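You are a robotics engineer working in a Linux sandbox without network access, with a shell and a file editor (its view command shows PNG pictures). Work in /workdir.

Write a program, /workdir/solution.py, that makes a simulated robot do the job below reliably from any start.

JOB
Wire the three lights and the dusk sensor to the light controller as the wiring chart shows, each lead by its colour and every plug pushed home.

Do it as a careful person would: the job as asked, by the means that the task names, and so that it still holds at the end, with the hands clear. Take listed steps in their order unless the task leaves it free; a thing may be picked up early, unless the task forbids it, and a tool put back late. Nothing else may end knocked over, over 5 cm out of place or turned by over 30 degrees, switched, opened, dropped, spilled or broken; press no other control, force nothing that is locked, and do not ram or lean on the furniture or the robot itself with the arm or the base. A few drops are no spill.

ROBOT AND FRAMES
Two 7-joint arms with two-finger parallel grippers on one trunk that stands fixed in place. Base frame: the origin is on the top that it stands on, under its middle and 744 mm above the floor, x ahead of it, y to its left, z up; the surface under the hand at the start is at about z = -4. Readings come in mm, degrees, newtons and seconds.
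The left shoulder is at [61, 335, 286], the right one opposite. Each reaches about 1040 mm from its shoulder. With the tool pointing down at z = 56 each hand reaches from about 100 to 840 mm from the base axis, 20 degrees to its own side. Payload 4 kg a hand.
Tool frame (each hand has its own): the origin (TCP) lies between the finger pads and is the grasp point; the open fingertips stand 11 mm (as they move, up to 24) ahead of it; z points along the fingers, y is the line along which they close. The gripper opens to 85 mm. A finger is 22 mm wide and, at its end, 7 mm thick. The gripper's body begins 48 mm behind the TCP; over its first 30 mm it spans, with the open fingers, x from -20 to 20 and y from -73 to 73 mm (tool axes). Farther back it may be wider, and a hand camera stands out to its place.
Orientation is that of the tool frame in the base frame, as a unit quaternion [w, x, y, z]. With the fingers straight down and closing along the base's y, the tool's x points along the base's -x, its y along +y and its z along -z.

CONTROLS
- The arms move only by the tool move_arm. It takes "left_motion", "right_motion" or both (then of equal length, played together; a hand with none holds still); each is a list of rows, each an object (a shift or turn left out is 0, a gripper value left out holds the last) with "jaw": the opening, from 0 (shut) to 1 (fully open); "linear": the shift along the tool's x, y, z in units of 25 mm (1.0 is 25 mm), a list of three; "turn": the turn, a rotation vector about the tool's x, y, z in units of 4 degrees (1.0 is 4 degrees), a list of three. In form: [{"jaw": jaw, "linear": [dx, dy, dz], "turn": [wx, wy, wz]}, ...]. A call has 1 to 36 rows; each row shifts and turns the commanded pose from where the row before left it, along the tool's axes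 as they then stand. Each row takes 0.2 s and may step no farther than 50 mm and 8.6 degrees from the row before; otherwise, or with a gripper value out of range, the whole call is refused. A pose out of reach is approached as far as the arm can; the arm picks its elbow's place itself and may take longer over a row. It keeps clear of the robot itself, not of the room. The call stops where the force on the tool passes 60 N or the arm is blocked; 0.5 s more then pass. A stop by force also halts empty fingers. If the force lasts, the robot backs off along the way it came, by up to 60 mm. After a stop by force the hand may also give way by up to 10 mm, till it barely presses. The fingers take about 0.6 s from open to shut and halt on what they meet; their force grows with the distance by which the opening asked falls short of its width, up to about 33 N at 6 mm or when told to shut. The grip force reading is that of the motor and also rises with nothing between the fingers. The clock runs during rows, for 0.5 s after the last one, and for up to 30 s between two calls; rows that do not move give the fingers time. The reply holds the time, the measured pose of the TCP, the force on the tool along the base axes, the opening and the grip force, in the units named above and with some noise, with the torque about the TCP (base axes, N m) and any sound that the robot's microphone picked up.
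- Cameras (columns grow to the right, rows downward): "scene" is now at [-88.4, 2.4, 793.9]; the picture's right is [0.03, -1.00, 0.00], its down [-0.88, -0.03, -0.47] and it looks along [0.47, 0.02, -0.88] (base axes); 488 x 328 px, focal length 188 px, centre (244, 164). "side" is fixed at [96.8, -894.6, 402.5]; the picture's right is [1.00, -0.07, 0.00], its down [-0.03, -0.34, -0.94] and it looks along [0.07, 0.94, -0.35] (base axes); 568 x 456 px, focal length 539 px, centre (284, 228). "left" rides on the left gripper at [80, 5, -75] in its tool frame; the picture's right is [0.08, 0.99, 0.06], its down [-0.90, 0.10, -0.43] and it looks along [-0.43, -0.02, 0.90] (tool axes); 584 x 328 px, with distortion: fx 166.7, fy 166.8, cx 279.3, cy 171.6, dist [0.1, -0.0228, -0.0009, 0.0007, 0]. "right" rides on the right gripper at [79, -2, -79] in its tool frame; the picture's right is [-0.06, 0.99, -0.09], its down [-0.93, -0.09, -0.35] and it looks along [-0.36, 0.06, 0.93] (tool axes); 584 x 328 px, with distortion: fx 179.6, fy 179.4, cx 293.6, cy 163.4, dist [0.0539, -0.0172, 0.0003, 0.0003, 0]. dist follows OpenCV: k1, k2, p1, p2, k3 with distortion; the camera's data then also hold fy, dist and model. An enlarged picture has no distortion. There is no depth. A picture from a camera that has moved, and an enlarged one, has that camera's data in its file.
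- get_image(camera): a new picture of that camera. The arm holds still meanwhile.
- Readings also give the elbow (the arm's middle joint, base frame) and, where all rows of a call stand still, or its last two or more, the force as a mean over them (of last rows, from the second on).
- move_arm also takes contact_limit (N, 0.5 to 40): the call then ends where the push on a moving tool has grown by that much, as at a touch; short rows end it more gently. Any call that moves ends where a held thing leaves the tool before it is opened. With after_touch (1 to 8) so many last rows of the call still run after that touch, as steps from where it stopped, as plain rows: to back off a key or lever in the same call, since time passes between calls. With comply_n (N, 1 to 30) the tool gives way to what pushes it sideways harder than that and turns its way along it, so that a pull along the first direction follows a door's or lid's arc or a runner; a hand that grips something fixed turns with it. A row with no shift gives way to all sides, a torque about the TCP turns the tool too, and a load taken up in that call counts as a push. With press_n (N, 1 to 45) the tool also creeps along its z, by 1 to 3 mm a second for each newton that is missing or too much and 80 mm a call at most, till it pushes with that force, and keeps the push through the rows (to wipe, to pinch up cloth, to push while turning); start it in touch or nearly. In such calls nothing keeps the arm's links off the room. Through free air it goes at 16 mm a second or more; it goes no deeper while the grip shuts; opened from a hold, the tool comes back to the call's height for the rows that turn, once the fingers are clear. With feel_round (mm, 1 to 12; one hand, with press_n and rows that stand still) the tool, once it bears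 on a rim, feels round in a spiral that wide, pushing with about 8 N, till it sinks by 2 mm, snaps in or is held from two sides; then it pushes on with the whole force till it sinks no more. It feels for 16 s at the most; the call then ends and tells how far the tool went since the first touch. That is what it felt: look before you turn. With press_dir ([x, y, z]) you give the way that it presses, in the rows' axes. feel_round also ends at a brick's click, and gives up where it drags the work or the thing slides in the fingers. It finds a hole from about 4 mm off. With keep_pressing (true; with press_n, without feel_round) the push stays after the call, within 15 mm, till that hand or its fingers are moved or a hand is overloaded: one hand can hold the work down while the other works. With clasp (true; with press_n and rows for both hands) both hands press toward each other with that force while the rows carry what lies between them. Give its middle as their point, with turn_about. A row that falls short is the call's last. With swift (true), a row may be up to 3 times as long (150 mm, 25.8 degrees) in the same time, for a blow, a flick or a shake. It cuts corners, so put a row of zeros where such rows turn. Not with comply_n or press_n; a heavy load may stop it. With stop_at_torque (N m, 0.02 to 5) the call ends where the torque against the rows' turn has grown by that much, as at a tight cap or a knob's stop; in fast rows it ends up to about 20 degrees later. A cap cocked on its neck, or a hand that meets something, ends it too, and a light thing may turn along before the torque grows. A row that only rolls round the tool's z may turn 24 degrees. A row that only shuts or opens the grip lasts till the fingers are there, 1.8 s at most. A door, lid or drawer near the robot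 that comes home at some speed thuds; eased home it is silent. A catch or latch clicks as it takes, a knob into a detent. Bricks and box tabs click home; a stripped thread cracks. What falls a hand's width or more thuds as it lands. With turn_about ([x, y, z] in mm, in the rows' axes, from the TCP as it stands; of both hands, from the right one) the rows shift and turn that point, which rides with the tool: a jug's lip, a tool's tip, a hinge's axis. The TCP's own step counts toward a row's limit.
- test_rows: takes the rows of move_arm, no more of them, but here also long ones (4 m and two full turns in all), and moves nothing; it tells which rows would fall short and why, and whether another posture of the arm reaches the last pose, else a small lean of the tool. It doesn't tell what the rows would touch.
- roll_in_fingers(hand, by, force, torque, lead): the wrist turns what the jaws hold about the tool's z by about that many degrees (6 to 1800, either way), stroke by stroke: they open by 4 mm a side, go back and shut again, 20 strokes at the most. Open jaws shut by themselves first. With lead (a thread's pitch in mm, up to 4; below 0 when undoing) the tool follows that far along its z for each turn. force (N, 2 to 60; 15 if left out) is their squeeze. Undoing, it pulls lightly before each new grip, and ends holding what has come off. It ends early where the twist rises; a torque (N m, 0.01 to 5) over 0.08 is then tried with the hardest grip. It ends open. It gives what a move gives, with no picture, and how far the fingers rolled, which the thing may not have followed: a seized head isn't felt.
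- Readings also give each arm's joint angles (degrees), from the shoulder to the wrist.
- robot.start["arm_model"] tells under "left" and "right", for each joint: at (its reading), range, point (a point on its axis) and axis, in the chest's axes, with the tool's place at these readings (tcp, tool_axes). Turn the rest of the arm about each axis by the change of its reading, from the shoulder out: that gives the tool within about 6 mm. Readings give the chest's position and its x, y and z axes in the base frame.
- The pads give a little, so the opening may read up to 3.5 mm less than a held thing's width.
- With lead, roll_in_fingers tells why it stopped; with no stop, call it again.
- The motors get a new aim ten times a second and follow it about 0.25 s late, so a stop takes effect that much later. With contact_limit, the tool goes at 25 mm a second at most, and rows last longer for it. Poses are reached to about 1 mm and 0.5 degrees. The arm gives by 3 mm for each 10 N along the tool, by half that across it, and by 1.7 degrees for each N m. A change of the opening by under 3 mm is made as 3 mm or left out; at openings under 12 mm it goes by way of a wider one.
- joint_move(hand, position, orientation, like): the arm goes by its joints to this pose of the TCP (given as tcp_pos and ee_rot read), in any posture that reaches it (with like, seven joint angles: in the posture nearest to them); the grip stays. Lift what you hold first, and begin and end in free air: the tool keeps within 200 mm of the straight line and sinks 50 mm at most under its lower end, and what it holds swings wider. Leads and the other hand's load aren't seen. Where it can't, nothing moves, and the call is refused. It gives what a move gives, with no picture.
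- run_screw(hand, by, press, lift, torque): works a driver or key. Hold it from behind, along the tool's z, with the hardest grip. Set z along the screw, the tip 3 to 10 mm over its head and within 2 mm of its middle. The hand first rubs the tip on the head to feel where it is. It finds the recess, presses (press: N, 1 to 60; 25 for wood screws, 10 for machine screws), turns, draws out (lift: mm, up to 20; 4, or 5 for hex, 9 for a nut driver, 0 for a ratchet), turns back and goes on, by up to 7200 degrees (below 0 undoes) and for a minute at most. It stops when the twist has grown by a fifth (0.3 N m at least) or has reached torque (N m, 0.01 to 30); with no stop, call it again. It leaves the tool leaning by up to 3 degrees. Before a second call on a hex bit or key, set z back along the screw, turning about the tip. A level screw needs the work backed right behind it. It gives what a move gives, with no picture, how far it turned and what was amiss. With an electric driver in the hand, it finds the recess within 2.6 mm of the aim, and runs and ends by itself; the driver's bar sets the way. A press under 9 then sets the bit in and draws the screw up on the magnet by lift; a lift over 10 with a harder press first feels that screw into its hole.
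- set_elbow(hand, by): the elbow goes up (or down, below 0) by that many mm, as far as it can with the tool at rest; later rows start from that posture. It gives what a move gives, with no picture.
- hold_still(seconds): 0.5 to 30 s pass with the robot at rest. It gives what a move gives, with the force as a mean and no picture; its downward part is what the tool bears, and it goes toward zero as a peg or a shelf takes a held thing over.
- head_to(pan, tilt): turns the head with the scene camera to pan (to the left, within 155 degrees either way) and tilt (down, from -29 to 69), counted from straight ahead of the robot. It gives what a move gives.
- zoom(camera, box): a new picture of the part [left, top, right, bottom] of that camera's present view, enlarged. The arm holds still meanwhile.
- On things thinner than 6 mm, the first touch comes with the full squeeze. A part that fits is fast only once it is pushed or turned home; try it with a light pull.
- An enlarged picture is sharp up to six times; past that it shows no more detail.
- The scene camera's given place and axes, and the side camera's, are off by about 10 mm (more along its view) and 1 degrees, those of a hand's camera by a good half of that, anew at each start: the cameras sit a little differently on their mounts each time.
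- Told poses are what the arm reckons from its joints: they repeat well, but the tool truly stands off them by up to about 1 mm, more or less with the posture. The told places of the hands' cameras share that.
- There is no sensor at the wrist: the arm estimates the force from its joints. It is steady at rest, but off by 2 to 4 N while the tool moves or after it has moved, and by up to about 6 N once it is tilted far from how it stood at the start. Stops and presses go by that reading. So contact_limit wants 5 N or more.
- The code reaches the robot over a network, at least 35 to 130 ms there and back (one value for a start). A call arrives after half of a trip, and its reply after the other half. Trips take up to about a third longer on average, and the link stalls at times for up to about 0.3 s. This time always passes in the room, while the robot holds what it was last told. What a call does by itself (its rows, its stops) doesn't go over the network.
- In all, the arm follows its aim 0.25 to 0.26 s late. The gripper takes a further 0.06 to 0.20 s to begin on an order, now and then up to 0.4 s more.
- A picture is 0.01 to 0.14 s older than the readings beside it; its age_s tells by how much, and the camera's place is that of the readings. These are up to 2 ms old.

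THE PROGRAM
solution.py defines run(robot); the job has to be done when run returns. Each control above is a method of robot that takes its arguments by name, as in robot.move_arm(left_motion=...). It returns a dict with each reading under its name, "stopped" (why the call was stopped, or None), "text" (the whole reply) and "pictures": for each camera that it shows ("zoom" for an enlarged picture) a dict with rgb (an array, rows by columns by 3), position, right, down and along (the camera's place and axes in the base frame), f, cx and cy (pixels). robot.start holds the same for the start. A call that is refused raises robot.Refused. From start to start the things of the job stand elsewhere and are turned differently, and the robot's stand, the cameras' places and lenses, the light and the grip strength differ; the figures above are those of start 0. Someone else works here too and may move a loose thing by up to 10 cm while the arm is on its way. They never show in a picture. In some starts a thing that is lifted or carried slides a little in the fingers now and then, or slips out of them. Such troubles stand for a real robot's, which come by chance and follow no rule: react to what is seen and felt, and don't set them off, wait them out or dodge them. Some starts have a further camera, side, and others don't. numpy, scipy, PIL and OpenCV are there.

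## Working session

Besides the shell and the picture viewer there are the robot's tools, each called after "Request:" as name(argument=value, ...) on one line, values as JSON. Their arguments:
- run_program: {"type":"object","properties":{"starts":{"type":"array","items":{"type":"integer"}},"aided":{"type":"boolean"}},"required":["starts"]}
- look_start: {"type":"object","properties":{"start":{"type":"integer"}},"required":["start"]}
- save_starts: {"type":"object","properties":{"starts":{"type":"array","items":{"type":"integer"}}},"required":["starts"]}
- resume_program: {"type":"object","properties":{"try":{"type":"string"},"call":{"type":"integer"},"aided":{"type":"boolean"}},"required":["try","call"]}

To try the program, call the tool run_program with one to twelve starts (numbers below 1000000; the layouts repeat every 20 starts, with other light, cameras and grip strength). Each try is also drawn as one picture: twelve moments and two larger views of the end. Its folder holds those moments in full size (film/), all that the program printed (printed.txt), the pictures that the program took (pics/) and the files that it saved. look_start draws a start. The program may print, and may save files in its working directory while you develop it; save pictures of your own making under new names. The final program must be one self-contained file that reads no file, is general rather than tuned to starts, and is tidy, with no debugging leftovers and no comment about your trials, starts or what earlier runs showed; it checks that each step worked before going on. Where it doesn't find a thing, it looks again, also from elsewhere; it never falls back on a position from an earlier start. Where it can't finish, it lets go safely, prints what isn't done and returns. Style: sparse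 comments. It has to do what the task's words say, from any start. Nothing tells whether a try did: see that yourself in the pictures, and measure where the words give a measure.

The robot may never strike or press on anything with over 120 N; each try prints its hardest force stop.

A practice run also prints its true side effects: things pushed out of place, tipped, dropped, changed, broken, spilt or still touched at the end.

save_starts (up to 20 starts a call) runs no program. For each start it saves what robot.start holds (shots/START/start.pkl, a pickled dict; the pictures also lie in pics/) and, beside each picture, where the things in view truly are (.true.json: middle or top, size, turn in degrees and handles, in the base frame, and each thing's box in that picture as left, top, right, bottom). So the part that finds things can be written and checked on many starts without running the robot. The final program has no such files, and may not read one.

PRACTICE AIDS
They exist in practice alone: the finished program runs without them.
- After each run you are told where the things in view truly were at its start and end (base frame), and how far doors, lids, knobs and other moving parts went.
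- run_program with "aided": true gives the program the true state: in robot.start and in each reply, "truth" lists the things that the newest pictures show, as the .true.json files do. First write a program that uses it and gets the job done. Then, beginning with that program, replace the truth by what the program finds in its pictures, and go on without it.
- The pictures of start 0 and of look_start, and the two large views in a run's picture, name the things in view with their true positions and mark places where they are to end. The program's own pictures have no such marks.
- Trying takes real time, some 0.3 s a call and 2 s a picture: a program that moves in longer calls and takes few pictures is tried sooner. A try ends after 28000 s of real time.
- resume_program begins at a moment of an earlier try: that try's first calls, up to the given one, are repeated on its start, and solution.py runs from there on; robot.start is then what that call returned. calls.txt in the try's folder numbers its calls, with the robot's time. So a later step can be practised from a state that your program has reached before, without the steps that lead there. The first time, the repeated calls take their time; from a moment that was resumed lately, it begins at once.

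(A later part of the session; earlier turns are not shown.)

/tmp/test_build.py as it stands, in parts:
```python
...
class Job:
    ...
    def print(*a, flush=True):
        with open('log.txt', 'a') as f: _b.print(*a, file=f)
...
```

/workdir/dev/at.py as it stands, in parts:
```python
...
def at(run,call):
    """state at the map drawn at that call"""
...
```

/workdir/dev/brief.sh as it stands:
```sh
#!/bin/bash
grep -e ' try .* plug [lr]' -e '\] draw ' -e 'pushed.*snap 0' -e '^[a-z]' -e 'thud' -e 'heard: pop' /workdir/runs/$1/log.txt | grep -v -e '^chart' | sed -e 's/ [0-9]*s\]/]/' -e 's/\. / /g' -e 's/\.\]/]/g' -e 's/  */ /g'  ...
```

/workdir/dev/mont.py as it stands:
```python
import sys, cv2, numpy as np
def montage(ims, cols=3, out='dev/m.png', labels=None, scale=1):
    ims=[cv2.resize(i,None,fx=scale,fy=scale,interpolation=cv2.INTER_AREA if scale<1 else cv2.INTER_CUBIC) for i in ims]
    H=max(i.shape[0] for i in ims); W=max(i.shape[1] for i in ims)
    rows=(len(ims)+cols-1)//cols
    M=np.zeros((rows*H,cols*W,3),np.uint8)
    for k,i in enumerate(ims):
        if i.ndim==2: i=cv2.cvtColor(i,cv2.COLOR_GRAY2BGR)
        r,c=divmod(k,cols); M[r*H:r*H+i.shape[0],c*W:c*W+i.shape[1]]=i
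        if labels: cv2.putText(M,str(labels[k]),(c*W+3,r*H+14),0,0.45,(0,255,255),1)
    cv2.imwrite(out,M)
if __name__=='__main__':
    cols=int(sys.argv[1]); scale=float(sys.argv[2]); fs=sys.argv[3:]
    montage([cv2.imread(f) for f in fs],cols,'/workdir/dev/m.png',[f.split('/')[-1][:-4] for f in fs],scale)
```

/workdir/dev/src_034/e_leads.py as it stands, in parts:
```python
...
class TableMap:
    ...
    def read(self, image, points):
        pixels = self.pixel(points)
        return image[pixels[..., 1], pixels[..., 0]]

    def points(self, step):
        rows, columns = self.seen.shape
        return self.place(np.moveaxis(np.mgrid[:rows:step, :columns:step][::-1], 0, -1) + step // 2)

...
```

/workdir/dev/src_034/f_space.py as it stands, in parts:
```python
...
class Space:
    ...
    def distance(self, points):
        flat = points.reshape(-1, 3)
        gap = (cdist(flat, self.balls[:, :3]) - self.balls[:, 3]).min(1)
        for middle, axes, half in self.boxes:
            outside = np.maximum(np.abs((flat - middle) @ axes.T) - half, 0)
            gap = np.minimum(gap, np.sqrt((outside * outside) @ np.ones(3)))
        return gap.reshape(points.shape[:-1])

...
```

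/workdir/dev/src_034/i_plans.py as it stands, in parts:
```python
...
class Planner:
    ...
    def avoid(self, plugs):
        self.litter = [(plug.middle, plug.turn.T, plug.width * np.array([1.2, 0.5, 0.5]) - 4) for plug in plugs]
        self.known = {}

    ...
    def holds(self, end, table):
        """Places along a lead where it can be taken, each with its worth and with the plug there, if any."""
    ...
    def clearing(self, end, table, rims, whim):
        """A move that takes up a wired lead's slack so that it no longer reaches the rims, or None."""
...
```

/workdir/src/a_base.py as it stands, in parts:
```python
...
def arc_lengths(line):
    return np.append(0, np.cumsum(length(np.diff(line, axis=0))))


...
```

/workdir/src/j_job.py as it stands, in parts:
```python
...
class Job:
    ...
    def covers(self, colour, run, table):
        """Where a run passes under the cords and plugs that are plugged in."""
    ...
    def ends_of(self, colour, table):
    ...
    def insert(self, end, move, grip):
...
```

Request:
run_program(starts=[537,557,577,597,538,528])

```text
start 537: the program ran to its end; ended at 2633 s after 1626 calls; force stops 0; side effects: none; picture: runs/037_start537/film.png
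truly, at the start (base frame, mm): red lead middle [158.0, -101.0, 3.0]; red plug middle [192.0, 168.0, 7.0], turned -77.0 degrees; red plug middle [127.0, -371.0, 7.0], turned 178.0 degrees; blue lead middle [9.0, -295.0, 2.0]; blue plug middle [111.0, -72.0, 7.0], turned -132.0 degrees; blue plug middle [80.0, -520.0, 7.0], turned -49.0 degrees; yellow lead middle [185.0, -43.0, 2.0]; yellow plug middle [158.0, 229.0, 7.0], turned -108.0 degrees; yellow plug middle [181.0, -311.0, 11.0], turned -5.0 degrees; white lead middle [159.0, -182.0, 2.0]; white plug middle [126.0, 89.0, 7.0], turned 147.0 degrees; white plug middle [180.0, -453.0, 7.0], turned -77.0 degrees; wiring chart middle [502.0, -221.0, 125.0], turned -92.0 degrees
truly, at the end (base frame, mm): red lead middle [139.0, 33.0, 15.0]; red plug middle [228.0, 30.0, 38.0], turned -85.0 degrees; red plug middle [226.0, -93.0, 38.0], turned -151.0 degrees; blue lead middle [115.0, 16.0, 13.0]; blue plug middle [229.0, 151.0, 37.0], turned 28.0 degrees; blue plug middle [226.0, -144.0, 38.0], turned 89.0 degrees; yellow lead middle [135.0, -361.0, 24.0]; yellow plug middle [225.0, -195.0, 38.0], turned -92.0 degrees; yellow plug middle [219.0, -489.0, 37.0], turned -90.0 degrees; white lead middle [161.0, -242.0, 24.0]; white plug middle [224.0, -245.0, 38.0], turned -93.0 degrees; white plug middle [222.0, -369.0, 38.0], turned 89.0 degrees
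SEATED 8 calls 1626

start 557: the program ran to its end; ended at 4343 s after 2623 calls; force stops 0; side effects: none; picture: runs/037_start557/film.png
truly, at the start (base frame, mm): red lead middle [158.0, -101.0, 3.0]; red plug middle [192.0, 168.0, 7.0], turned -74.0 degrees; red plug middle [128.0, -370.0, 7.0], turned 168.0 degrees; blue lead middle [9.0, -295.0, 2.0]; blue plug middle [111.0, -72.0, 7.0], turned -136.0 degrees; blue plug middle [80.0, -520.0, 7.0], turned -50.0 degrees; yellow lead middle [183.0, -39.0, 2.0]; yellow plug middle [158.0, 233.0, 7.0], turned -23.0 degrees; yellow plug middle [173.0, -307.0, 8.0], turned 165.0 degrees; white lead middle [159.0, -181.0, 2.0]; white plug middle [118.0, 88.0, 7.0], turned 154.0 degrees; white plug middle [180.0, -452.0, 7.0], turned -71.0 degrees; wiring chart middle [502.0, -221.0, 125.0], turned -92.0 degrees
truly, at the end (base frame, mm): red lead middle [112.0, 26.0, 18.0]; red plug middle [228.0, 31.0, 38.0], turned 86.0 degrees; red plug middle [226.0, -93.0, 37.0], turned -91.0 degrees; blue lead middle [167.0, 31.0, 26.0]; blue plug middle [229.0, 150.0, 37.0], turned 85.0 degrees; blue plug middle [225.0, -144.0, 38.0], turned 94.0 degrees; yellow lead middle [149.0, -514.0, 12.0]; yellow plug middle [220.0, -490.0, 38.0], turned 89.0 degrees; yellow plug middle [186.0, -370.0, 11.0], turned 110.0 degrees; white lead middle [175.0, -215.0, 21.0]; white plug middle [223.0, -245.0, 38.0], turned -104.0 degrees; white plug middle [221.0, -369.0, 37.0], turned 91.0 degrees
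SEATED 7 calls 2621

start 577: the program ran to its end; ended at 2049 s after 1168 calls; force stops 0; side effects: none; picture: runs/037_start577/film.png
truly, at the start (base frame, mm): red lead middle [158.0, -104.0, 3.0]; red plug middle [190.0, 164.0, 7.0], turned -90.0 degrees; red plug middle [127.0, -372.0, 7.0], turned -148.0 degrees; blue lead middle [9.0, -295.0, 2.0]; blue plug middle [111.0, -73.0, 7.0], turned -132.0 degrees; blue plug middle [80.0, -520.0, 7.0], turned -52.0 degrees; yellow lead middle [182.0, -39.0, 2.0]; yellow plug middle [158.0, 233.0, 7.0], turned -22.0 degrees; yellow plug middle [172.0, -307.0, 8.0], turned 165.0 degrees; white lead middle [158.0, -182.0, 2.0]; white plug middle [130.0, 89.0, 7.0], turned 101.0 degrees; white plug middle [180.0, -452.0, 7.0], turned -75.0 degrees; wiring chart middle [502.0, -221.0, 125.0], turned -92.0 degrees
truly, at the end (base frame, mm): red lead middle [133.0, -47.0, 15.0]; red plug middle [228.0, 30.0, 38.0], turned 86.0 degrees; red plug middle [226.0, -93.0, 38.0], turned -98.0 degrees; blue lead middle [137.0, -36.0, 18.0]; blue plug middle [230.0, 150.0, 38.0], turned 84.0 degrees; blue plug middle [226.0, -144.0, 37.0], turned 133.0 degrees; yellow lead middle [140.0, -291.0, 18.0]; yellow plug middle [224.0, -195.0, 37.0], turned -165.0 degrees; yellow plug middle [220.0, -490.0, 37.0], turned -90.0 degrees; white lead middle [139.0, -215.0, 15.0]; white plug middle [224.0, -245.0, 38.0], turned -111.0 degrees; white plug middle [222.0, -369.0, 37.0], turned 90.0 degrees
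SEATED 8 calls 1162

start 597: the program ran to its end; ended at 2301 s after 1518 calls; force stops 0; side effects: dl yellow lead is still touched; picture: runs/037_start597/film.png
truly, at the start (base frame, mm): red lead middle [160.0, -103.0, 3.0]; red plug middle [191.0, 167.0, 7.0], turned -92.0 degrees; red plug middle [127.0, -372.0, 7.0], turned -173.0 degrees; blue lead middle [9.0, -295.0, 2.0]; blue plug middle [111.0, -72.0, 7.0], turned -135.0 degrees; blue plug middle [80.0, -520.0, 7.0], turned -51.0 degrees; yellow lead middle [183.0, -41.0, 2.0]; yellow plug middle [159.0, 231.0, 7.0], turned -27.0 degrees; yellow plug middle [173.0, -310.0, 9.0], turned 166.0 degrees; white lead middle [159.0, -182.0, 2.0]; white plug middle [128.0, 89.0, 7.0], turned 128.0 degrees; white plug middle [180.0, -452.0, 7.0], turned -85.0 degrees; wiring chart middle [502.0, -221.0, 125.0], turned -92.0 degrees
truly, at the end (base frame, mm): red lead middle [129.0, 45.0, 22.0]; red plug middle [227.0, 31.0, 38.0], turned -89.0 degrees; red plug middle [226.0, -93.0, 38.0], turned 88.0 degrees; blue lead middle [130.0, 23.0, 22.0]; blue plug middle [230.0, 151.0, 38.0], turned 87.0 degrees; blue plug middle [225.0, -144.0, 37.0], turned -74.0 degrees; yellow lead middle [121.0, -311.0, 10.0]; yellow plug middle [224.0, -195.0, 38.0], turned 79.0 degrees; yellow plug middle [221.0, -490.0, 38.0], turned 91.0 degrees; white lead middle [143.0, -231.0, 19.0]; white plug middle [223.0, -244.0, 38.0], turned -98.0 degrees; white plug middle [222.0, -369.0, 38.0], turned 89.0 degrees
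SEATED 8 calls 1515

start 538: the program ran to its end; ended at 2965 s after 1738 calls; force stops 0; side effects: none; picture: runs/037_start538/film.png
truly, at the start (base frame, mm): red lead middle [192.0, 153.0, -3.0]; red plug middle [130.0, 410.0, 0.0], turned -98.0 degrees; red plug middle [221.0, -111.0, 0.0], turned -62.0 degrees; blue lead middle [51.0, 3.0, -5.0]; blue plug middle [39.0, 250.0, 0.0], turned -93.0 degrees; blue plug middle [16.0, -243.0, 0.0], turned -105.0 degrees; yellow lead middle [208.0, 156.0, 0.0]; yellow plug middle [249.0, 420.0, 0.0], turned -180.0 degrees; yellow plug middle [138.0, -97.0, 1.0], turned -124.0 degrees; white lead middle [204.0, 42.0, -2.0]; white plug middle [257.0, 308.0, 0.0], turned 163.0 degrees; white plug middle [178.0, -227.0, 0.0], turned 180.0 degrees; wiring chart middle [531.0, 120.0, 132.0], turned -95.0 degrees; lamp carton middle [606.0, 570.0, 38.0], turned -96.0 degrees
truly, at the end (base frame, mm): red lead middle [185.0, 159.0, 12.0]; red plug middle [286.0, 278.0, 31.0], turned 82.0 degrees; red plug middle [275.0, 155.0, 32.0], turned -115.0 degrees; blue lead middle [178.0, 210.0, 17.0]; blue plug middle [297.0, 396.0, 33.0], turned -90.0 degrees; blue plug middle [270.0, 104.0, 32.0], turned 31.0 degrees; yellow lead middle [147.0, -111.0, 10.0]; yellow plug middle [265.0, 53.0, 32.0], turned 86.0 degrees; yellow plug middle [237.0, -240.0, 31.0], turned 96.0 degrees; white lead middle [125.0, -71.0, 7.0]; white plug middle [260.0, 2.0, 31.0], turned -103.0 degrees; white plug middle [248.0, -121.0, 31.0], turned 160.0 degrees
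SEATED 8 calls 1738

start 528: the program ran to its end; ended at 948 s after 590 calls; force stops 0; side effects: none; picture: runs/037_start528/film.png
truly, at the start (base frame, mm): red lead middle [257.0, 54.0, -5.0]; red plug middle [271.0, 295.0, 0.0], turned -60.0 degrees; red plug middle [234.0, -208.0, 0.0], turned -87.0 degrees; blue lead middle [176.0, -99.0, -4.0]; blue plug middle [161.0, 170.0, 0.0], turned -134.0 degrees; blue plug middle [190.0, -370.0, 0.0], turned -62.0 degrees; yellow lead middle [187.0, 88.0, -5.0]; yellow plug middle [218.0, 356.0, 0.0], turned -86.0 degrees; yellow plug middle [148.0, -181.0, 0.0], turned -128.0 degrees; white lead middle [233.0, -89.0, -4.0]; white plug middle [211.0, 179.0, 3.0], turned 0.0 degrees; white plug middle [249.0, -355.0, 0.0], turned -133.0 degrees; wiring chart middle [543.0, -105.0, 130.0], turned -93.0 degrees
truly, at the end (base frame, mm): red lead middle [175.0, 113.0, 7.0]; red plug middle [312.0, 153.0, 31.0], turned 55.0 degrees; red plug middle [312.0, 29.0, 31.0], turned 86.0 degrees; blue lead middle [197.0, 102.0, 6.0]; blue plug middle [312.0, 273.0, 31.0], turned 88.0 degrees; blue plug middle [312.0, -22.0, 31.0], turned -47.0 degrees; yellow lead middle [193.0, -230.0, 8.0]; yellow plug middle [312.0, -72.0, 31.0], turned 90.0 degrees; yellow plug middle [313.0, -367.0, 31.0], turned 95.0 degrees; white lead middle [181.0, -171.0, 5.0]; white plug middle [312.0, -123.0, 31.0], turned 88.0 degrees; white plug middle [312.0, -247.0, 31.0], turned 106.0 degrees
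SEATED 8 calls 590
```

```bash
cd /workdir; for s in 557 597; do echo "== $s"; bash dev/brief.sh 037_start$s; done; for s in 537 577 538 528; do tail -3 runs/037_start$s/log.txt | grep -i done; done; grep -h -A1 "\] shake" runs/037*/log.txt | grep -v '^--' | cut -c1-90
```

```text
== 557
left hand finds no place to look from|left hand finds no place to look from|[112] B at 317 C [-239 -87] > [-100 108] then 300|[157] B at 120 C [-205 -63] > [-70 136] then 46|[195] B plug l t20 l0 r-10 c53|OK B|[246] POST plug l t20 l8 r22 c87|OK POST|[302] STEP at 251 C [-76 66] > [-84 -44] then 62|[349] STEP at 0 P [-59 235] > [-125 323] then 47|a cord lies over the red plug|[373] STEP at 552 P [-128 -300] > [-151 -468] then 81|[406] STEP at 0 P [-37 61] > [-147 64] then 77|red plug was not gripped well|[436] STEP at 154 C [-78 -84] > [-291 25] then 81|[477] STEP plug l t25F l-0 r30 c110|OK STEP|[525] A at 145 C [-128 -105] > [-84 59] then 44|red cord was not gripped well|[558] A at 0 P [-116 -246] > [-125 -306] then 81|[593] A at 0 P [-118 -269] > [ -82 -317] then 169|[627] A at 193 C [-89 -84] > [-131 -42] then 300|[627] A at 193 C [-89 -84] > [-131 -42] then 300|[664] A at 176 C [-127 -60] > [-93 107] then 32|red cord was not gripped well|[698] A at 245 C [-147 6] > [-81 163] then 26|[734] SENSOR at 0 P [ -66 -140] > [-156 4] then 174|[770] SENSOR plug r t40F l-0 r35 c218|right hand was stopped: stopped in row 7 (right hand): the f|[867] SENSOR plug l t5F l-8 r-37 c224|[904] pushed 25.64 short 8.85 snap 0|left hand was stopped: stopped in row 2 (left hand): the for|[949] SENSOR at 70 C [ -70 -111] > [-84 58] then 137|[988] SENSOR at 77 C [-113 -42] > [-79 62] then 126|yellow cord is not where it was|[1014] SENSOR at 0 P [-123 -97] > [-156 8] then 187|there is no room for the fingers|[1040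] SENSOR at 76 C [-113 -42] > [-79 62] then 184|yellow cord is not where it was|[1064] SPOT at 217 C [-65 -69] > [-122 -53] then 300|[1064] SPOT at 217 C [-65 -69] > [-116 -38] then 300|white cord was not gripped well|[1097] D at 43 C [-95 219] > [-245 298] then 63|[1134] SPOT at 499 C [-247 300] > [-113 405] then 103|[1169] SPOT plug l t5F l-0 r-30 c162|OK SPOT|[1221] D plug l t10F l-0 r-10 c86|[1247] pushed 16.89 short 10.2 snap 0|OK D|[1285] A at 119 C [-134 -99] > [-134 71] then 36|red cord was not gripped well|[1318] A at 239 C [-134 18] > [-186 48] then 300|[1318] A at 227 C [-134 6] > [-162 59] then 300|left hand is held back|[1362] A at 282 C [-129 96] > [-88 198] then 33|[1399] A at 233 C [-101 129] > [-102 299] then 35|[1437] A plug l t10F l-0 r10 c85|OK A|no move was found|no move was found|no move was found|no move was found|[1640] SENSOR at 310 C [-68 9] > [-108 53] then 300|[1640] SENSOR at 310 C [-68 9] > [-92 116] then 300|yellow cord was not gripped well|[1675] SENSOR at 316 C [-74 3] > [-104 55] then 300|[1675] SENSOR at 316 C [-74 3] > [-75 173] then 300|[1710] SENSOR at 313 C [-92 168] > [-106 407] then 194|[1755] SENSOR plug r t10 l-8 r33 c193|OK SENSOR|left hand was stopped: stopped in row 2 (left hand): the for|left hand was stopped: stopped in row 3 (left hand): the for|left hand was stopped: stopped in row 2 (left hand): the for|left hand was stopped: stopped in row 2 (left hand): the for|[1946] > move_arm None ['heard: pop', 'stops so far: 1']|plug in D is not home|[1978] D plug l t20 l0 r-15 c83|white plug has slid too far in the fingers|[2012] D plug l t10 l0 r-10 c62|OK D|left hand was stopped: stopped in row 2 (left hand): the for|left hand was stopped: stopped in row 3 (left hand): the for|there is no room for the fingers|white cord was not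 gripped well|white cord was not gripped well|white cord was not gripped well|white cord was not gripped well|white cord was not gripped well|white cord was not gripped well|left hand was stopped: stopped in row 3 (left hand): the for|left hand was stopped: stopped in row 3 (left hand): the for|left hand was stopped: stopped in row 2 (left hand): the for|white cord was not gripped well|left hand was stopped: stopped in row 3 (left hand): the for|left hand was stopped: stopped in row 4 (left hand): the for|[2469] > move_arm None ['heard: pop', 'stops so far: 1']|plug in D is not home|[2504] D plug l t10 l0 r-10 c89|OK D|left hand was stopped: stopped in row 2 (left hand): the for|white cord was not gripped well|left hand was stopped: stopped in row 2 (left hand): the for|not done: no plug in C
== 597
left hand finds no place to look from|[82] B at 552 P [-131 96] > [-93 333] then 300|[133] B at 128 C [-212 -81] > [-128 67] then 34|[171] B plug l t20 l0 r-10 c63|OK B|[231] POST plug r t25 l0 r0 c30|a cord lies over the blue plug|[259] POST at 43 C [-106 297] > [-164 282] then 94|[299] POST plug r t20 l0 r30 c124|OK POST|[357] STEP at 80 C [-59 258] > [-223 303] then 38|[400] STEP at 54 C [-188 308] > [-241 336] then 48|[442] STEP plug r t20 l0 r-20 c84|OK STEP|[494] A plug l t20 l0 r0 c36|OK A|[547] SENSOR at 501 C [-89 348] > [-253 392] then 300|[547] SENSOR at 501 C [-89 348] > [-259 348] then 300|[604] SENSOR plug l t5F l-0 r-45 c197|OK SENSOR|[675] C at 184 C [-153 -18] > [-68 -88] then 59|[717] C plug l t25 l0 r-10 c87|yellow plug does not lie as it seemed to|[743] C at 92 C [-113 -3] > [-109 -63] then 57|[783] C plug l t10 l0 r5 c83|yellow plug was not gripped well|[817] C at 57 C [-118 -24] > [-288 -21] then 43|[863] SPOT at 450 C [-92 159] > [-101 399] then 106|[902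] SPOT plug l t10F l-0 r-35 c108|OK SPOT|[956] D at 152 C [-122 66] > [-78 -98] then 57|[993] D at 0 P [-81 62] > [-141 62] then 89|a cord lies over the white plug|[1014] D at 111 C [-93 -36] > [-203 -30] then 54|[1050] D plug l t20 l0 r-20 c52|OK D|[1100] C plug l t15 l0 r5 c93|OK C|another cord lies against the yellow one|white cord is not where it was|another cord lies against the white one|left hand was stopped: stopped in row 2 (left hand): the for|a lead may still lie against the robot|not done: the leads are not all laid clear of the robot
not done: the leads are not all laid clear of the robot
not done: the leads are not all laid clear of the robot
done: all eight plugs are home
done: all eight plugs are home
[1290 2167s] shake [ 145.5 -535.8  103.8] [ 0.3  4.2 -8.3] 30
[1290 2167s]   slack 1 [   3.3   45.8 -110.9] 35
[322 589s] shake [ 163.9 -195.7  112.9] [ 0.8 -1.6 -0.5] 30
[322 589s]   slack 1 [ 40.2 -80.4  -0. ] 0
[1336 2390s] shake [  91.8 -123.2  123.8] [ 5.3 -8.3 -3.1] 30
[1336 2390s]   slack 1 [ 38.1 -59.7 -37.2] 35
[1390 2122s] shake [ 102.4 -122.1  132.5] [ 2.4 -3.3 -3. ] 30
[1390 2122s]   slack 1 [ 50.3 -69.2 -84.1] 0
[1493 2269s] shake [ 158.8 -117.6  155. ] [-1.3 -4.4 -2.7] 30
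[1493 2269s]   slack 1 [-26.3 -89.  -76.1] -35
```

```bash
cd /workdir && sed -n '/yellow is in C/,$p' runs/037_start597/log.txt | grep -e '\] clear' -e '^[a-z]' -e 'stray' -e 'cord grip' | sed 's/  */ /g' | cut -c1-130; ls runs/037_start597/*.jpg | awk -F/ '{print $3}' | awk -F_ '$1>"d1130"' | grep -v -e held -e cord | tr '\n' ' '; grep -n "dbg" src/j_job.py | tail -8; grep -n "def robot_stand" -A14 src/f_space.py
```

```text
yellow is in C
[1162 1798s] stray red 52.87 16.89
[1162 1798s] stray blue 23.1 23.1
[1168 1807s] stray yellow 0.0 0.0
[1168 1807s] stray white 0.0 0.0
[1170 1815s] clear yellow 386 [-176. -48.] > [-199. -68.] worth -24 l t-16F l0 r0 c23 n6 h72
[1170 1815s] clear yellow 464 [-122. -1.] > [-95. 47.] worth -26 l t0 l0 r0 c20 n7 h70
[1170 1815s] clear yellow 374 [-176. -60.] > [-218. -96.] worth -37 l t-16F l-6 r-0 c29 n7 h74
[1170 1815s] clear yellow 398 [-176. -36.] > [-147. -25.] worth -43 l t-16 l0 r0 c22 n6 h72
[1170 1815s] clear yellow 478 [-110. 5.] > [-83. 53.] worth -50 l t0 l0 r0 c20 n7 h70
another cord lies against the yellow one
[1196 1845s] stray red 52.87 16.89
[1196 1845s] stray blue 23.69 23.69
[1202 1854s] stray yellow 0.0 0.0
[1202 1854s] stray white 0.0 0.0
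[1204 1862s] clear white 405 [-125. 25.] > [-83. 100.] worth -5 l t0 l0 r0 c18 n7 h70
[1204 1862s] clear white 391 [-137. 17.] > [-95. 91.] worth -17 l t0 l0 r0 c18 n7 h70
[1204 1862s] clear white 418 [-113. 30.] > [-104. 84.] worth -122 l t0 l0 r0 c18 n7 h70
[1204 1862s] clear white 323 [-155. -45.] > [-113. 29.] worth -204 l t-16F l0 r0 c24 n7 h72
[1204 1862s] clear white 311 [-155. -57.] > [-113. 17.] worth -268 l t-16F l0 r0 c25 n7 h72
the white cord is not where it was
[1230 1889s] stray red 52.87 16.8
[1230 1889s] stray blue 23.1 23.1
[1236 1898s] stray yellow 0.0 0.0
[1236 1898s] stray white 0.0 0.0
[1238 1906s] clear yellow 389 [-176. -45.] > [-199. -65.] worth -4 l t-16F l0 r0 c23 n6 h72
[1238 1906s] clear yellow 377 [-176. -57.] > [-199. -77.] worth -12 l t-16F l-6 r-0 c22 n6 h74
[1238 1906s] clear yellow 401 [-175. -33.] > [-147. -22.] worth -32 l t-16 l0 r0 c20 n6 h72
[1238 1906s] clear yellow 468 [-119. 1.] > [-92. 49.] worth -160 l t0 l0 r0 c20 n7 h70
[1238 1906s] clear yellow 365 [-175. -69.] > [-146. -79.] worth -202 l t-16F l0 r0 c29 n6 h72
[1248 1922s] cord grip 2.3 [0.1 1.6 0.6] 2.54
[1275 1955s] stray red 52.87 16.8
[1275 1955s] stray blue 23.1 23.1
[1282 1964s] stray yellow 0.0 0.0
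[1282 1964s] stray white 0.0 0.0
[1284 1973s] clear white 372 [-147. 3.] > [-105. 77.] worth 21 l t0 l0 r0 c19 n7 h70
[1284 1973s] clear white 403 [-125. 24.] > [-111. 108.] worth -126 l t0 l0 r0 c18 n7 h70
[1284 1973s] clear white 427 [-101. 27.] > [-92. 81.] worth -128 l t0 l0 r0 c18 n7 h70
[1284 1973s] clear white 388 [-137. 15.] > [-95. 89.] worth -138 l t0 l0 r0 c18 n7 h70
[1284 1973s] clear white 415 [-113. 27.] > [-71. 101.] worth -145 l t0 l0 r0 c18 n7 h70
another cord lies against the white one
[1314 2003s] stray red 52.87 16.89
[1314 2003s] stray blue 23.1 23.1
[1321 2013s] stray yellow 0.0 -0.9
[1321 2013s] stray white 0.0 0.0
[1323 2022s] clear yellow 396 [-177. -42.] > [-200. -62.] worth -9 l t-16F l0 r0 c28 n6 h72
[1323 2022s] clear yellow 384 [-175. -54.] > [-198. -74.] worth -38 l t-16F l0 r0 c22 n6 h72
[1323 2022s] clear yellow 371 [-170. -66.] > [-142. -55.] worth -123 l t-16F l0 r0 c22 n6 h72
[1323 2022s] clear yellow 459 [-125. -11.] > [-98. 37.] worth -165 l t0 l0 r0 c21 n7 h70
[1323 2022s] clear yellow 176 [-115. -246.] > [ -92. -364.] worth -241 r t43 l0 r0 c36 n8 h71
[1333 2038s] cord grip 1.9 [1.5 0.8 2.1] 2.94
[1361 2072s] stray red 52.87 16.89
[1361 2072s] stray blue 23.1 23.1
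[1368 2082s] stray yellow 0.0 -1.37
[1368 2082s] stray white 0.0 0.0
[1370 2090s] clear white 380 [-140. 11.] > [-150. 65.] worth -102 l t0 l0 r0 c18 n7 h70
[1370 2090s] clear white 352 [-154. -12.] > [-145. 42.] worth -128 l t0F l-0 r0 c52 n7 h70
[1370 2090s] clear white 365 [-149. -0.] > [-160. 54.] worth -135 l t0 l0 r0 c19 n7 h70
[1370 2090s] clear white 419 [-104. 24.] > [-99. 54.] worth -146 l t0 l0 r0 c19 n6 h70
[1370 2090s] clear white 407 [-116. 24.] > [-89. 72.] worth -164 l t0 l0 r0 c19 n7 h70
[1382 2109s] cord grip 1.9 [-0.3 -0.1 0.5] 3.44
the left hand was stopped: stopped in row 2 (left hand): the force on the tool changed by as much as was asked; the commanded pose
[1422 2158s] stray red 49.75 28.89
[1422 2158s] stray blue 24.83 24.83
[1428 2167s] stray yellow 0.0 0.0
[1428 2167s] stray white 0.0 0.0
[1429 2172s] clear yellow 374 [-162. -54.] > [-184. -74.] worth 37 l t-16F l0 r0 c23 n6 h72
[1429 2172s] clear yellow 387 [-167. -42.] > [-182. -68.] worth 25 l t-16F l0 r0 c22 n6 h72
[1429 2172s] clear yellow 400 [-172. -30.] > [-142. -30.] worth -40 l t-16 l0 r0 c25 n6 h72
[1429 2172s] clear yellow 188 [-114. -228.] > [-134. -346.] worth -129 r t43 l0 r0 c37 n8 h71
[1429 2172s] clear yellow 361 [-157. -66.] > [-127. -66.] worth -132 l t-16F l0 r0 c22 n6 h72
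[1438 2188s] cord grip 2.3 [-0.2 -1.1 1.2] 2.44
[1467 2221s] stray red 49.75 28.98
[1467 2221s] stray blue 26.91 26.91
[1473 2231s] stray yellow 0.0 -0.9
[1473 2231s] stray white 0.0 0.0
[1474 2236s] clear white 371 [-122. 48.] > [-71. 67.] worth 107 l t0 l0 r0 c17 n7 h70
[1474 2236s] clear white 385 [-110. 55.] > [-82. 66.] worth 77 l t0 l0 r0 c17 n6 h70
[1474 2236s] clear white 396 [-101. 51.] > [-73. 41.] worth -25 l t0 l0 r0 c21 n6 h70
[1474 2236s] clear white 355 [-132. 36.] > [-104. 47.] worth -68 l t0 l0 r0 c18 n6 h70
[1474 2236s] clear white 408 [-98. 39.] > [-112. 13.] worth -172 l t0 l0 r0 c26 n6 h70
[1484 2253s] cord grip 3.0 [ 0.3 -0.3 0.4] 0.34
a lead may still lie against the robot
not done: the leads are not all laid clear of the robot
d1170_132_map.jpg d1204_137_map.jpg d1238_142_map.jpg d1284_147_map.jpg d1323_152_map.jpg d1370_157_map.jpg d1389_158_caught.jpg d1390_160_caught.jpg d1399_161_free.jpg d1400_163_free.jpg d1429_168_map.jpg d1474_173_map.jpg d1492_174_caught.jpg d1493_176_caught.jpg d1501_177_free.jpg d1502_179_free.jpg d1505_180_seat.jpg d1506_182_seat.jpg d1507_184_seat.jpg d1508_186_seat.jpg d1510_188_seat.jpg d1512_190_seat.jpg d1513_192_seat.jpg d1514_194_seat.jpg 344:                dbg('  slack', share, way, veer)
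390:        dbg('  rank', end.colour, end.socket, buried, covered, lead, pull)
399:        dbg('  snag', end.socket, end.snag(0, self.site.sockets[end.socket].at(-35)), bool(direct))
420:            dbg('try', end.colour, end.socket, 'plug' if step == self.plug_in else 'draw', dbg_move(move))
432:        dbg_plug('seat', view, plug, home)
455:            dbg('  stray', colour, stand.distance(run).min(), stand.distance(end.run).min())
459:        dbg_map(table, [], [self.ends_of(colour, table)[0].run for colour in COLOURS])
510:    dbg_end(site)
132:def robot_stand(feet):
133-    """The camera mast with its head, and the arms' fixed columns."""
134-    balls = [ball_row([0, 0, 5], [0, 0, 40], 56, 3), ball_row([0, 0, 110], [-135, 0, 700], 28, 24), [[-135, 0, 810, 125]]]
135-    base = Frame(np.zeros(3), X)
136-    boxes = [base.box((-109, 79), (-29, 29), (66, 114)), base.box((-700, -110), (-20, 20), (0, 560))]
137-    for x, y, _ in feet:
138-        balls += [ball_row([x, y, 10], [x, y, 240], 52, 10), ball_row([x, y, 286], [x, y, 286], 68, 1)]
139-        boxes.append(base.box((x - 58, x + 58), (y - 58, y + 58), (-9, 3)))
140-    return Space(np.vstack(balls), boxes)
141-
142-
```

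```bash
cd /workdir && python3 - <<'EOF'
import cv2, glob, sys
sys.path.insert(0,'dev')
from mont import montage
fs=[f for f in sorted(glob.glob('runs/037_start597/d*map.jpg'))][-8:]
fs=[fs[i] for i in (0,3,5,6,7)]+sorted(glob.glob('runs/037_start557/d*map.jpg'))[-1:]
g=[f for f in sorted(glob.glob('runs/037_start557/d*map.jpg')) if 1700<int(f.split('/')[-1][1:5])<1830]
fs+=g[:4]
montage([cv2.imread(f) for f in fs],2,labels=[f[5:] for f in fs],scale=0.55)
EOF
sed -n '/yellow is in SENSOR/,$p' runs/037_start557/log.txt | head -30 | sed 's/  */ /g' | cut -c1-140
```

```text
yellow is in SENSOR
[1803 3140s] > move_arm None ['stops so far: 1']
[1804 3143s] > move_arm None ['stops so far: 1']
[1805 3146s] > move_arm None ['stops so far: 1']
[1806 3150s] > move_arm None ['stops so far: 1']
[1807 3153s] > move_arm None ['stops so far: 1']
[1808 3157s] > joint_move None ['stops so far: 1']
[1818 3157s] ends [('yellow', 'C', [-50.0, -202.0], 0.95, 0)]
[1818 3157s] rank yellow C 0 0 -1.0 168.48
[1818 3157s] snag C 0.0 False
[1818 3157s] try yellow C plug -
[1818 3157s] clear white 339 [-80. -42.] > [-193. -2.] worth 34 l t0 l0 r0 c29 n8 h71
[1818 3157s] clear white 391 [-98. 6.] > [-84. 90.] worth 28 l t0 l0 r0 c19 n7 h71
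[1818 3157s] clear white 418 [-109. 30.] > [-95. 114.] worth 28 l t0 l0 r0 c17 n7 h71
[1818 3157s] clear white 353 [-87. -30.] > [-73. 54.] worth 25 l t0 l-6 r0 c50 n7 h72
[1818 3157s] clear white 325 [-72. -54.] > [-186. -14.] worth 23 l t0F l-0 r0 c77 n8 h71
[1818 3157s] try white SPOT draw l t0 l0 r0 c29 n8 h71
[1819 3162s] > joint_move None ['stops so far: 1']
[1820 3164s] > joint_move None ['stops so far: 1']
[1821 3166s] > move_arm None ['stops so far: 1']
[1822 3166s] cord off [0. 0. 0.]
[1823 3167s] > move_arm None ['stops so far: 1']
[1824 3168s] > move_arm None ['stops so far: 1']
[1825 3170s] > move_arm None ['stops so far: 1']
[1826 3173s] > move_arm stopped in row 11 (left hand): the force on the tool changed by as much as was asked; the commanded pose now lies on
[1827 3174s] > move_arm None ['stops so far: 1']
[1828 3175s] > move_arm None ['stops so far: 1']
[1828 3175s] cord grip 2.9 [ 1.8 -1.4 0.1] 0.63
[1829 3177s] > move_arm None ['stops so far: 1']
[1829 3177s] ease left off [ 4.3 -1.6 -3.1] 0.75 F [ 6.2 -5.8 -9.7] q [ 73.2 47.7 -10.3 81.3 9.8 52. -30.7] plan None
```

View /workdir/dev/m.png

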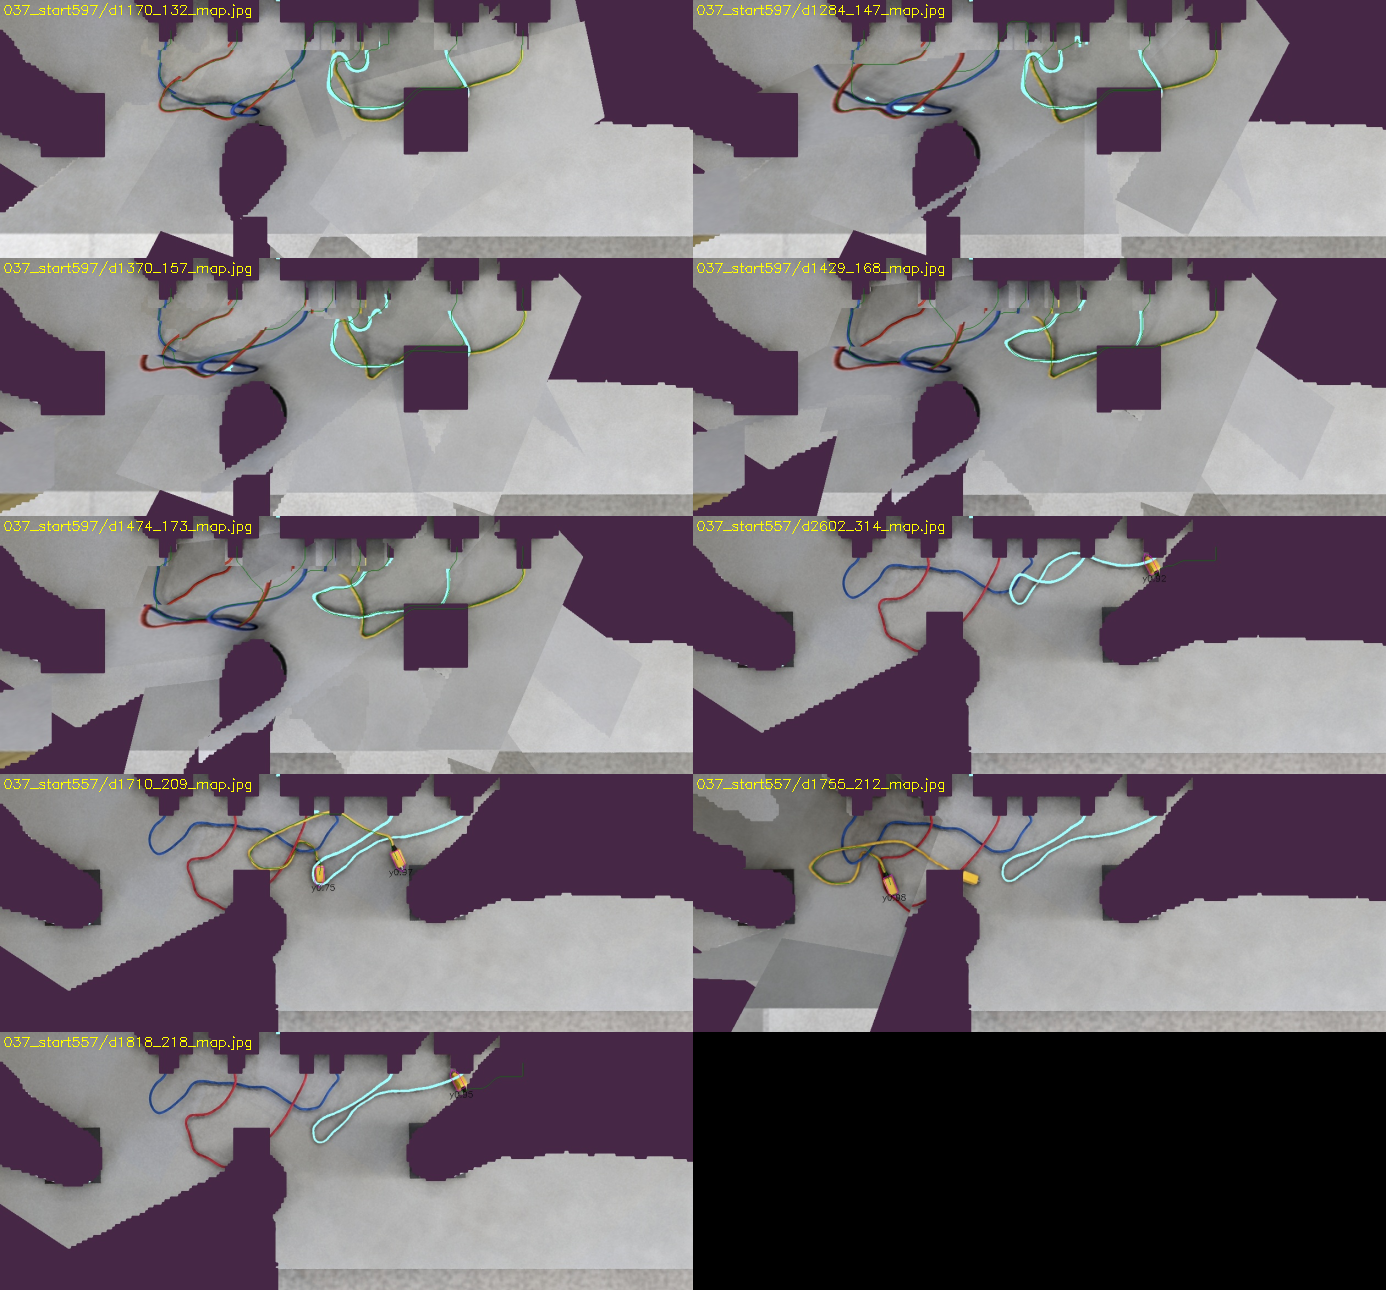

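```bash
cd /workdir; ls runs/037_start597/*.pkl | sed 's/.*_//' | sort | uniq -c; sed -n 78,104p dev/dbg.py | cut -c1-220; head -30 dev/t41.py | cut -c1-200; head -30 dev/at.py | cut -c1-200
```

```text
      2 caught.pkl
      2 free.pkl
      8 held.pkl
     13 hover.pkl
      8 seat.pkl
      1 site.pkl
     79 views.pkl
def dbg_map(m, plugs=(), routes=(), name='map'):
    im = np.ascontiguousarray(np.clip(m.rgb, 0, 255).astype('u1'))
    im[~m.seen] = (70, 40, 70)
    im[m.cords['white']] = (160, 255, 255)
    for r in routes: cv2.polylines(im, [m.pixel(r).astype('i4')], False, (0, 120, 0), 1)
    for p in plugs:
        c = p.middle + np.array([[1, .5, 0], [1.6, 0, 0], [1, -.5, 0], [-1, -.5, 0], [-1, .5, 0]]) * p.width @ p.turn.T
        cv2.polylines(im, [m.pixel(c).astype('i4')], True, (255, 0, 255), 1)
        cv2.putText(im, f'{p.colour[0]}{p.score:.2f}', tuple((m.pixel(p.middle) + [-15, 28]).tolist()), 0, 0.5, (0, 0, 0), 1)
    dbg_image(name, im)
def dbg_move(m):
    if not m: return '-'
    R = m.grip[1]; roll = compose(m.poses[-1], inverse(m.grip))[1]
    return f"{m.arm.hand[0]} t{np.degrees(np.arcsin(R[0,2])):.0f}{'F' if R[1,1]<0 else ''} l{np.degrees(np.arcsin(R[2,1]*np.sign(R[1,1]))):.0f} r{np.degrees(np.arcsin(roll[2,1])):.0f} c{m.cost:.0f} n{len(m.poses)} h{max(
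def dbg_views(job, views, blinds):
    rig, site = job.rig, job.site
    if '_f' in globals(): return
    if 'saved' not in _TRUTH:
        _TRUTH['saved'] = 1
        dbg_save('site', site.bench, site.sockets, rig.errors, views, {k: v for k, v in rig.state.items() if k != 'pictures'},
                 {**rig.robot.start, 'pictures': {k: v for k, v in rig.robot.start['pictures'].items() if k != 'side'}}, _TRUTH.get('now'))
    else:
        dbg_save('views', views, blinds, site.seated, rig.table, {k: v for k, v in rig.state.items() if k != 'pictures'}, rig.head)
def dbg_end(site):
    import builtins
    site.rig.look('scene', site.bench.corners((-250, 60), (-380, 380), (0, 60)))
    builtins.print('SEATED', len(site.seated), 'calls', _CALLS[0])
import sys
ARGS=sys.argv[1:]
exec(open('/workdir/dev/at.py').read())
def dbg(*a): pass
for x in ARGS:
    r,c,nm=x.split(':')
    rig,site,job,m,E=at(r,int(c)); t=time.time()
    step,mv=job.next_move(E[nm],m); arm=mv.arm; sp=rig.space(arm.other)
    print(x,step.__name__,dbg_move(mv),'q',arm.q.round(),'>',mv.postures[0].round(),'tight',arm.leeway(np.array([arm.q,mv.postures[0]]),sp).round())
    ab=arm.above(mv.postures[0]); print('  above',arm.leeway(ab,sp).round())
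    _r=np.random.default_rng
    for seed in range(4):
        np.random.default_rng=lambda s: _r(seed); t=time.time()
        print('  seed',seed,[len(arm.route(mv.postures[0],mg) or []) for mg in (25,10)],round(time.time()-t),flush=True)
    np.random.default_rng=_r
exec(open('/workdir/dev/lib.py').read())
CH={'red':('A','STEP'),'blue':('B','POST'),'yellow':('C','SENSOR'),'white':('D','SPOT')}
def at(run,call):
    """state at the map drawn at that call"""
    rig,site,views,tr=restore(glob.glob(f'/workdir/runs/{run}/*site.pkl')[0]); site.chart=CH
    num=lambda f:int(os.path.basename(f)[1:5])
    prev=max([0]+[num(f) for f in glob.glob(f'/workdir/runs/{run}/*map.jpg') if num(f)<call])
    job=Job(site); m=None
    for f in sorted(glob.glob(f'/workdir/runs/{run}/*views.pkl')):
        if prev<num(f)<=call:
            views,blinds,seated,table,state,head=unpack(f)[:6]
            if m is None:
                rig.state=state; rig.head=head; site.seated=seated; rig.table=site.bench.origin[2]=table; site.furnish(); m=TableMap(site.bench,40,430,630)
                for a in rig.arms.values(): a.aim=a.pose
            m.add(views,blinds,16.3)
            for h in seated.values(): m.plugs=[p for p in m.plugs if p.colour!=h.colour or length(np.cross(unit(h.middle-views[0].position),p.middle-h.middle))>16]
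    site.width=np.median([p.width for p in m.plugs]+[16])-0.3
    E={e.socket:e for c in COLOURS for e in job.ends_of(c,m) if e.socket not in site.seated}; m.plugs=[e.plug for e in E.values() if e.plug]
    return rig,site,job,m,E
```

```bash
cd /workdir && cat > dev/t50.py <<'EOF'
import sys
ARGS=sys.argv[1:]
exec(open('/workdir/dev/at.py').read())
def dbg(*a): print('   ',*a)
for x in ARGS:
    r,c,colour=x.split(':')
    rig,site,job,m,E=at(r,int(c))
    end=job.ends_of(colour,m)[0]; arc=arc_lengths(end.run)
    points, m.plugs = m.points(8), []
    rims = points[np.abs(rig.stand.distance(points) - 5) < 4]
    job.planner.avoid([])
    print(x,'len',arc[-1].round(),'covers',arc[end.covers].round(),'holds',[(int(arc[k]),int(w)) for k,w,_ in job.planner.holds(end,m)])
    job.planner.clearing(end,m,rims,0)
    print('  no covers')
    job.planner.clearing(replace(end,covers=end.covers[:0]),m,rims,0)
EOF
python3 dev/t50.py 037_start597:1170:yellow 037_start597:1429:yellow 2>&1 | tail -30
```

```text
037_start597:1170:yellow len 632.0 covers [196. 432. 540.] holds [(151, 90), (164, 90), (348, 40), (361, 64), (374, 81), (386, 81), (398, 62), (464, 71), (478, 64)]
    clear yellow 464 [-122.   -1.] > [-113.   53.] worth -13 l t0 l0 r0 c20 n7 h70
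    clear yellow 386 [-176.  -48.] > [-199.  -68.] worth -24 l t-16F l0 r0 c23 n6 h72
    clear yellow 374 [-176.  -60.] > [-218.  -96.] worth -37 l t-16F l-6 r-0 c30 n7 h74
    clear yellow 398 [-176.  -36.] > [-147.  -25.] worth -43 l t-16 l0 r0 c22 n6 h72
    clear yellow 478 [-110.    5.] > [-83.  53.] worth -50 l t0 l0 r0 c20 n7 h70
  no covers
    clear yellow 464 [-122.   -1.] > [-113.   53.] worth -13 l t0 l0 r0 c20 n7 h70
    clear yellow 386 [-176.  -48.] > [-199.  -68.] worth -24 l t-16F l0 r0 c23 n6 h72
    clear yellow 398 [-176.  -36.] > [-147.  -25.] worth -32 l t-16 l0 r0 c22 n6 h72
    clear yellow 374 [-176.  -60.] > [-218.  -96.] worth -37 l t-16F l-6 r-0 c30 n7 h74
    clear yellow 478 [-110.    5.] > [-83.  53.] worth -50 l t0 l0 r0 c20 n7 h70
037_start597:1429:yellow len 599.0 covers [428. 490.] holds [(150, 90), (163, 90), (175, 90), (188, 90), (348, 45), (361, 66), (374, 85), (387, 90), (400, 85)]
    clear yellow 387 [-167.  -42.] > [-190.  -62.] worth -18 l t-16F l0 r0 c21 n6 h72
    clear yellow 374 [-162.  -54.] > [-184.  -74.] worth -22 l t-16F l0 r0 c23 n6 h72
    clear yellow 400 [-172.  -30.] > [-142.  -30.] worth -47 l t-16 l0 r0 c25 n6 h72
    clear yellow 188 [-114. -228.] > [-134. -346.] worth -139 r t43 l0 r0 c37 n8 h71
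    clear yellow 361 [-157.  -66.] > [-127.  -66.] worth -173 l t-16F l0 r0 c22 n6 h72
  no covers
    clear yellow 387 [-167.  -42.] > [-190.  -62.] worth -18 l t-16F l0 r0 c21 n6 h72
    clear yellow 374 [-162.  -54.] > [-77. -53.] worth -21 l t-16F l0 r0 c22 n7 h72
    clear yellow 400 [-172.  -30.] > [-142.  -30.] worth -33 l t-16 l0 r0 c25 n6 h72
    clear yellow 361 [-157.  -66.] > [-72. -65.] worth -85 l t-16F l-6 r-0 c31 n7 h74
    clear yellow 188 [-114. -228.] > [ -92. -346.] worth -87 r t43 l0 r0 c38 n8 h71
```

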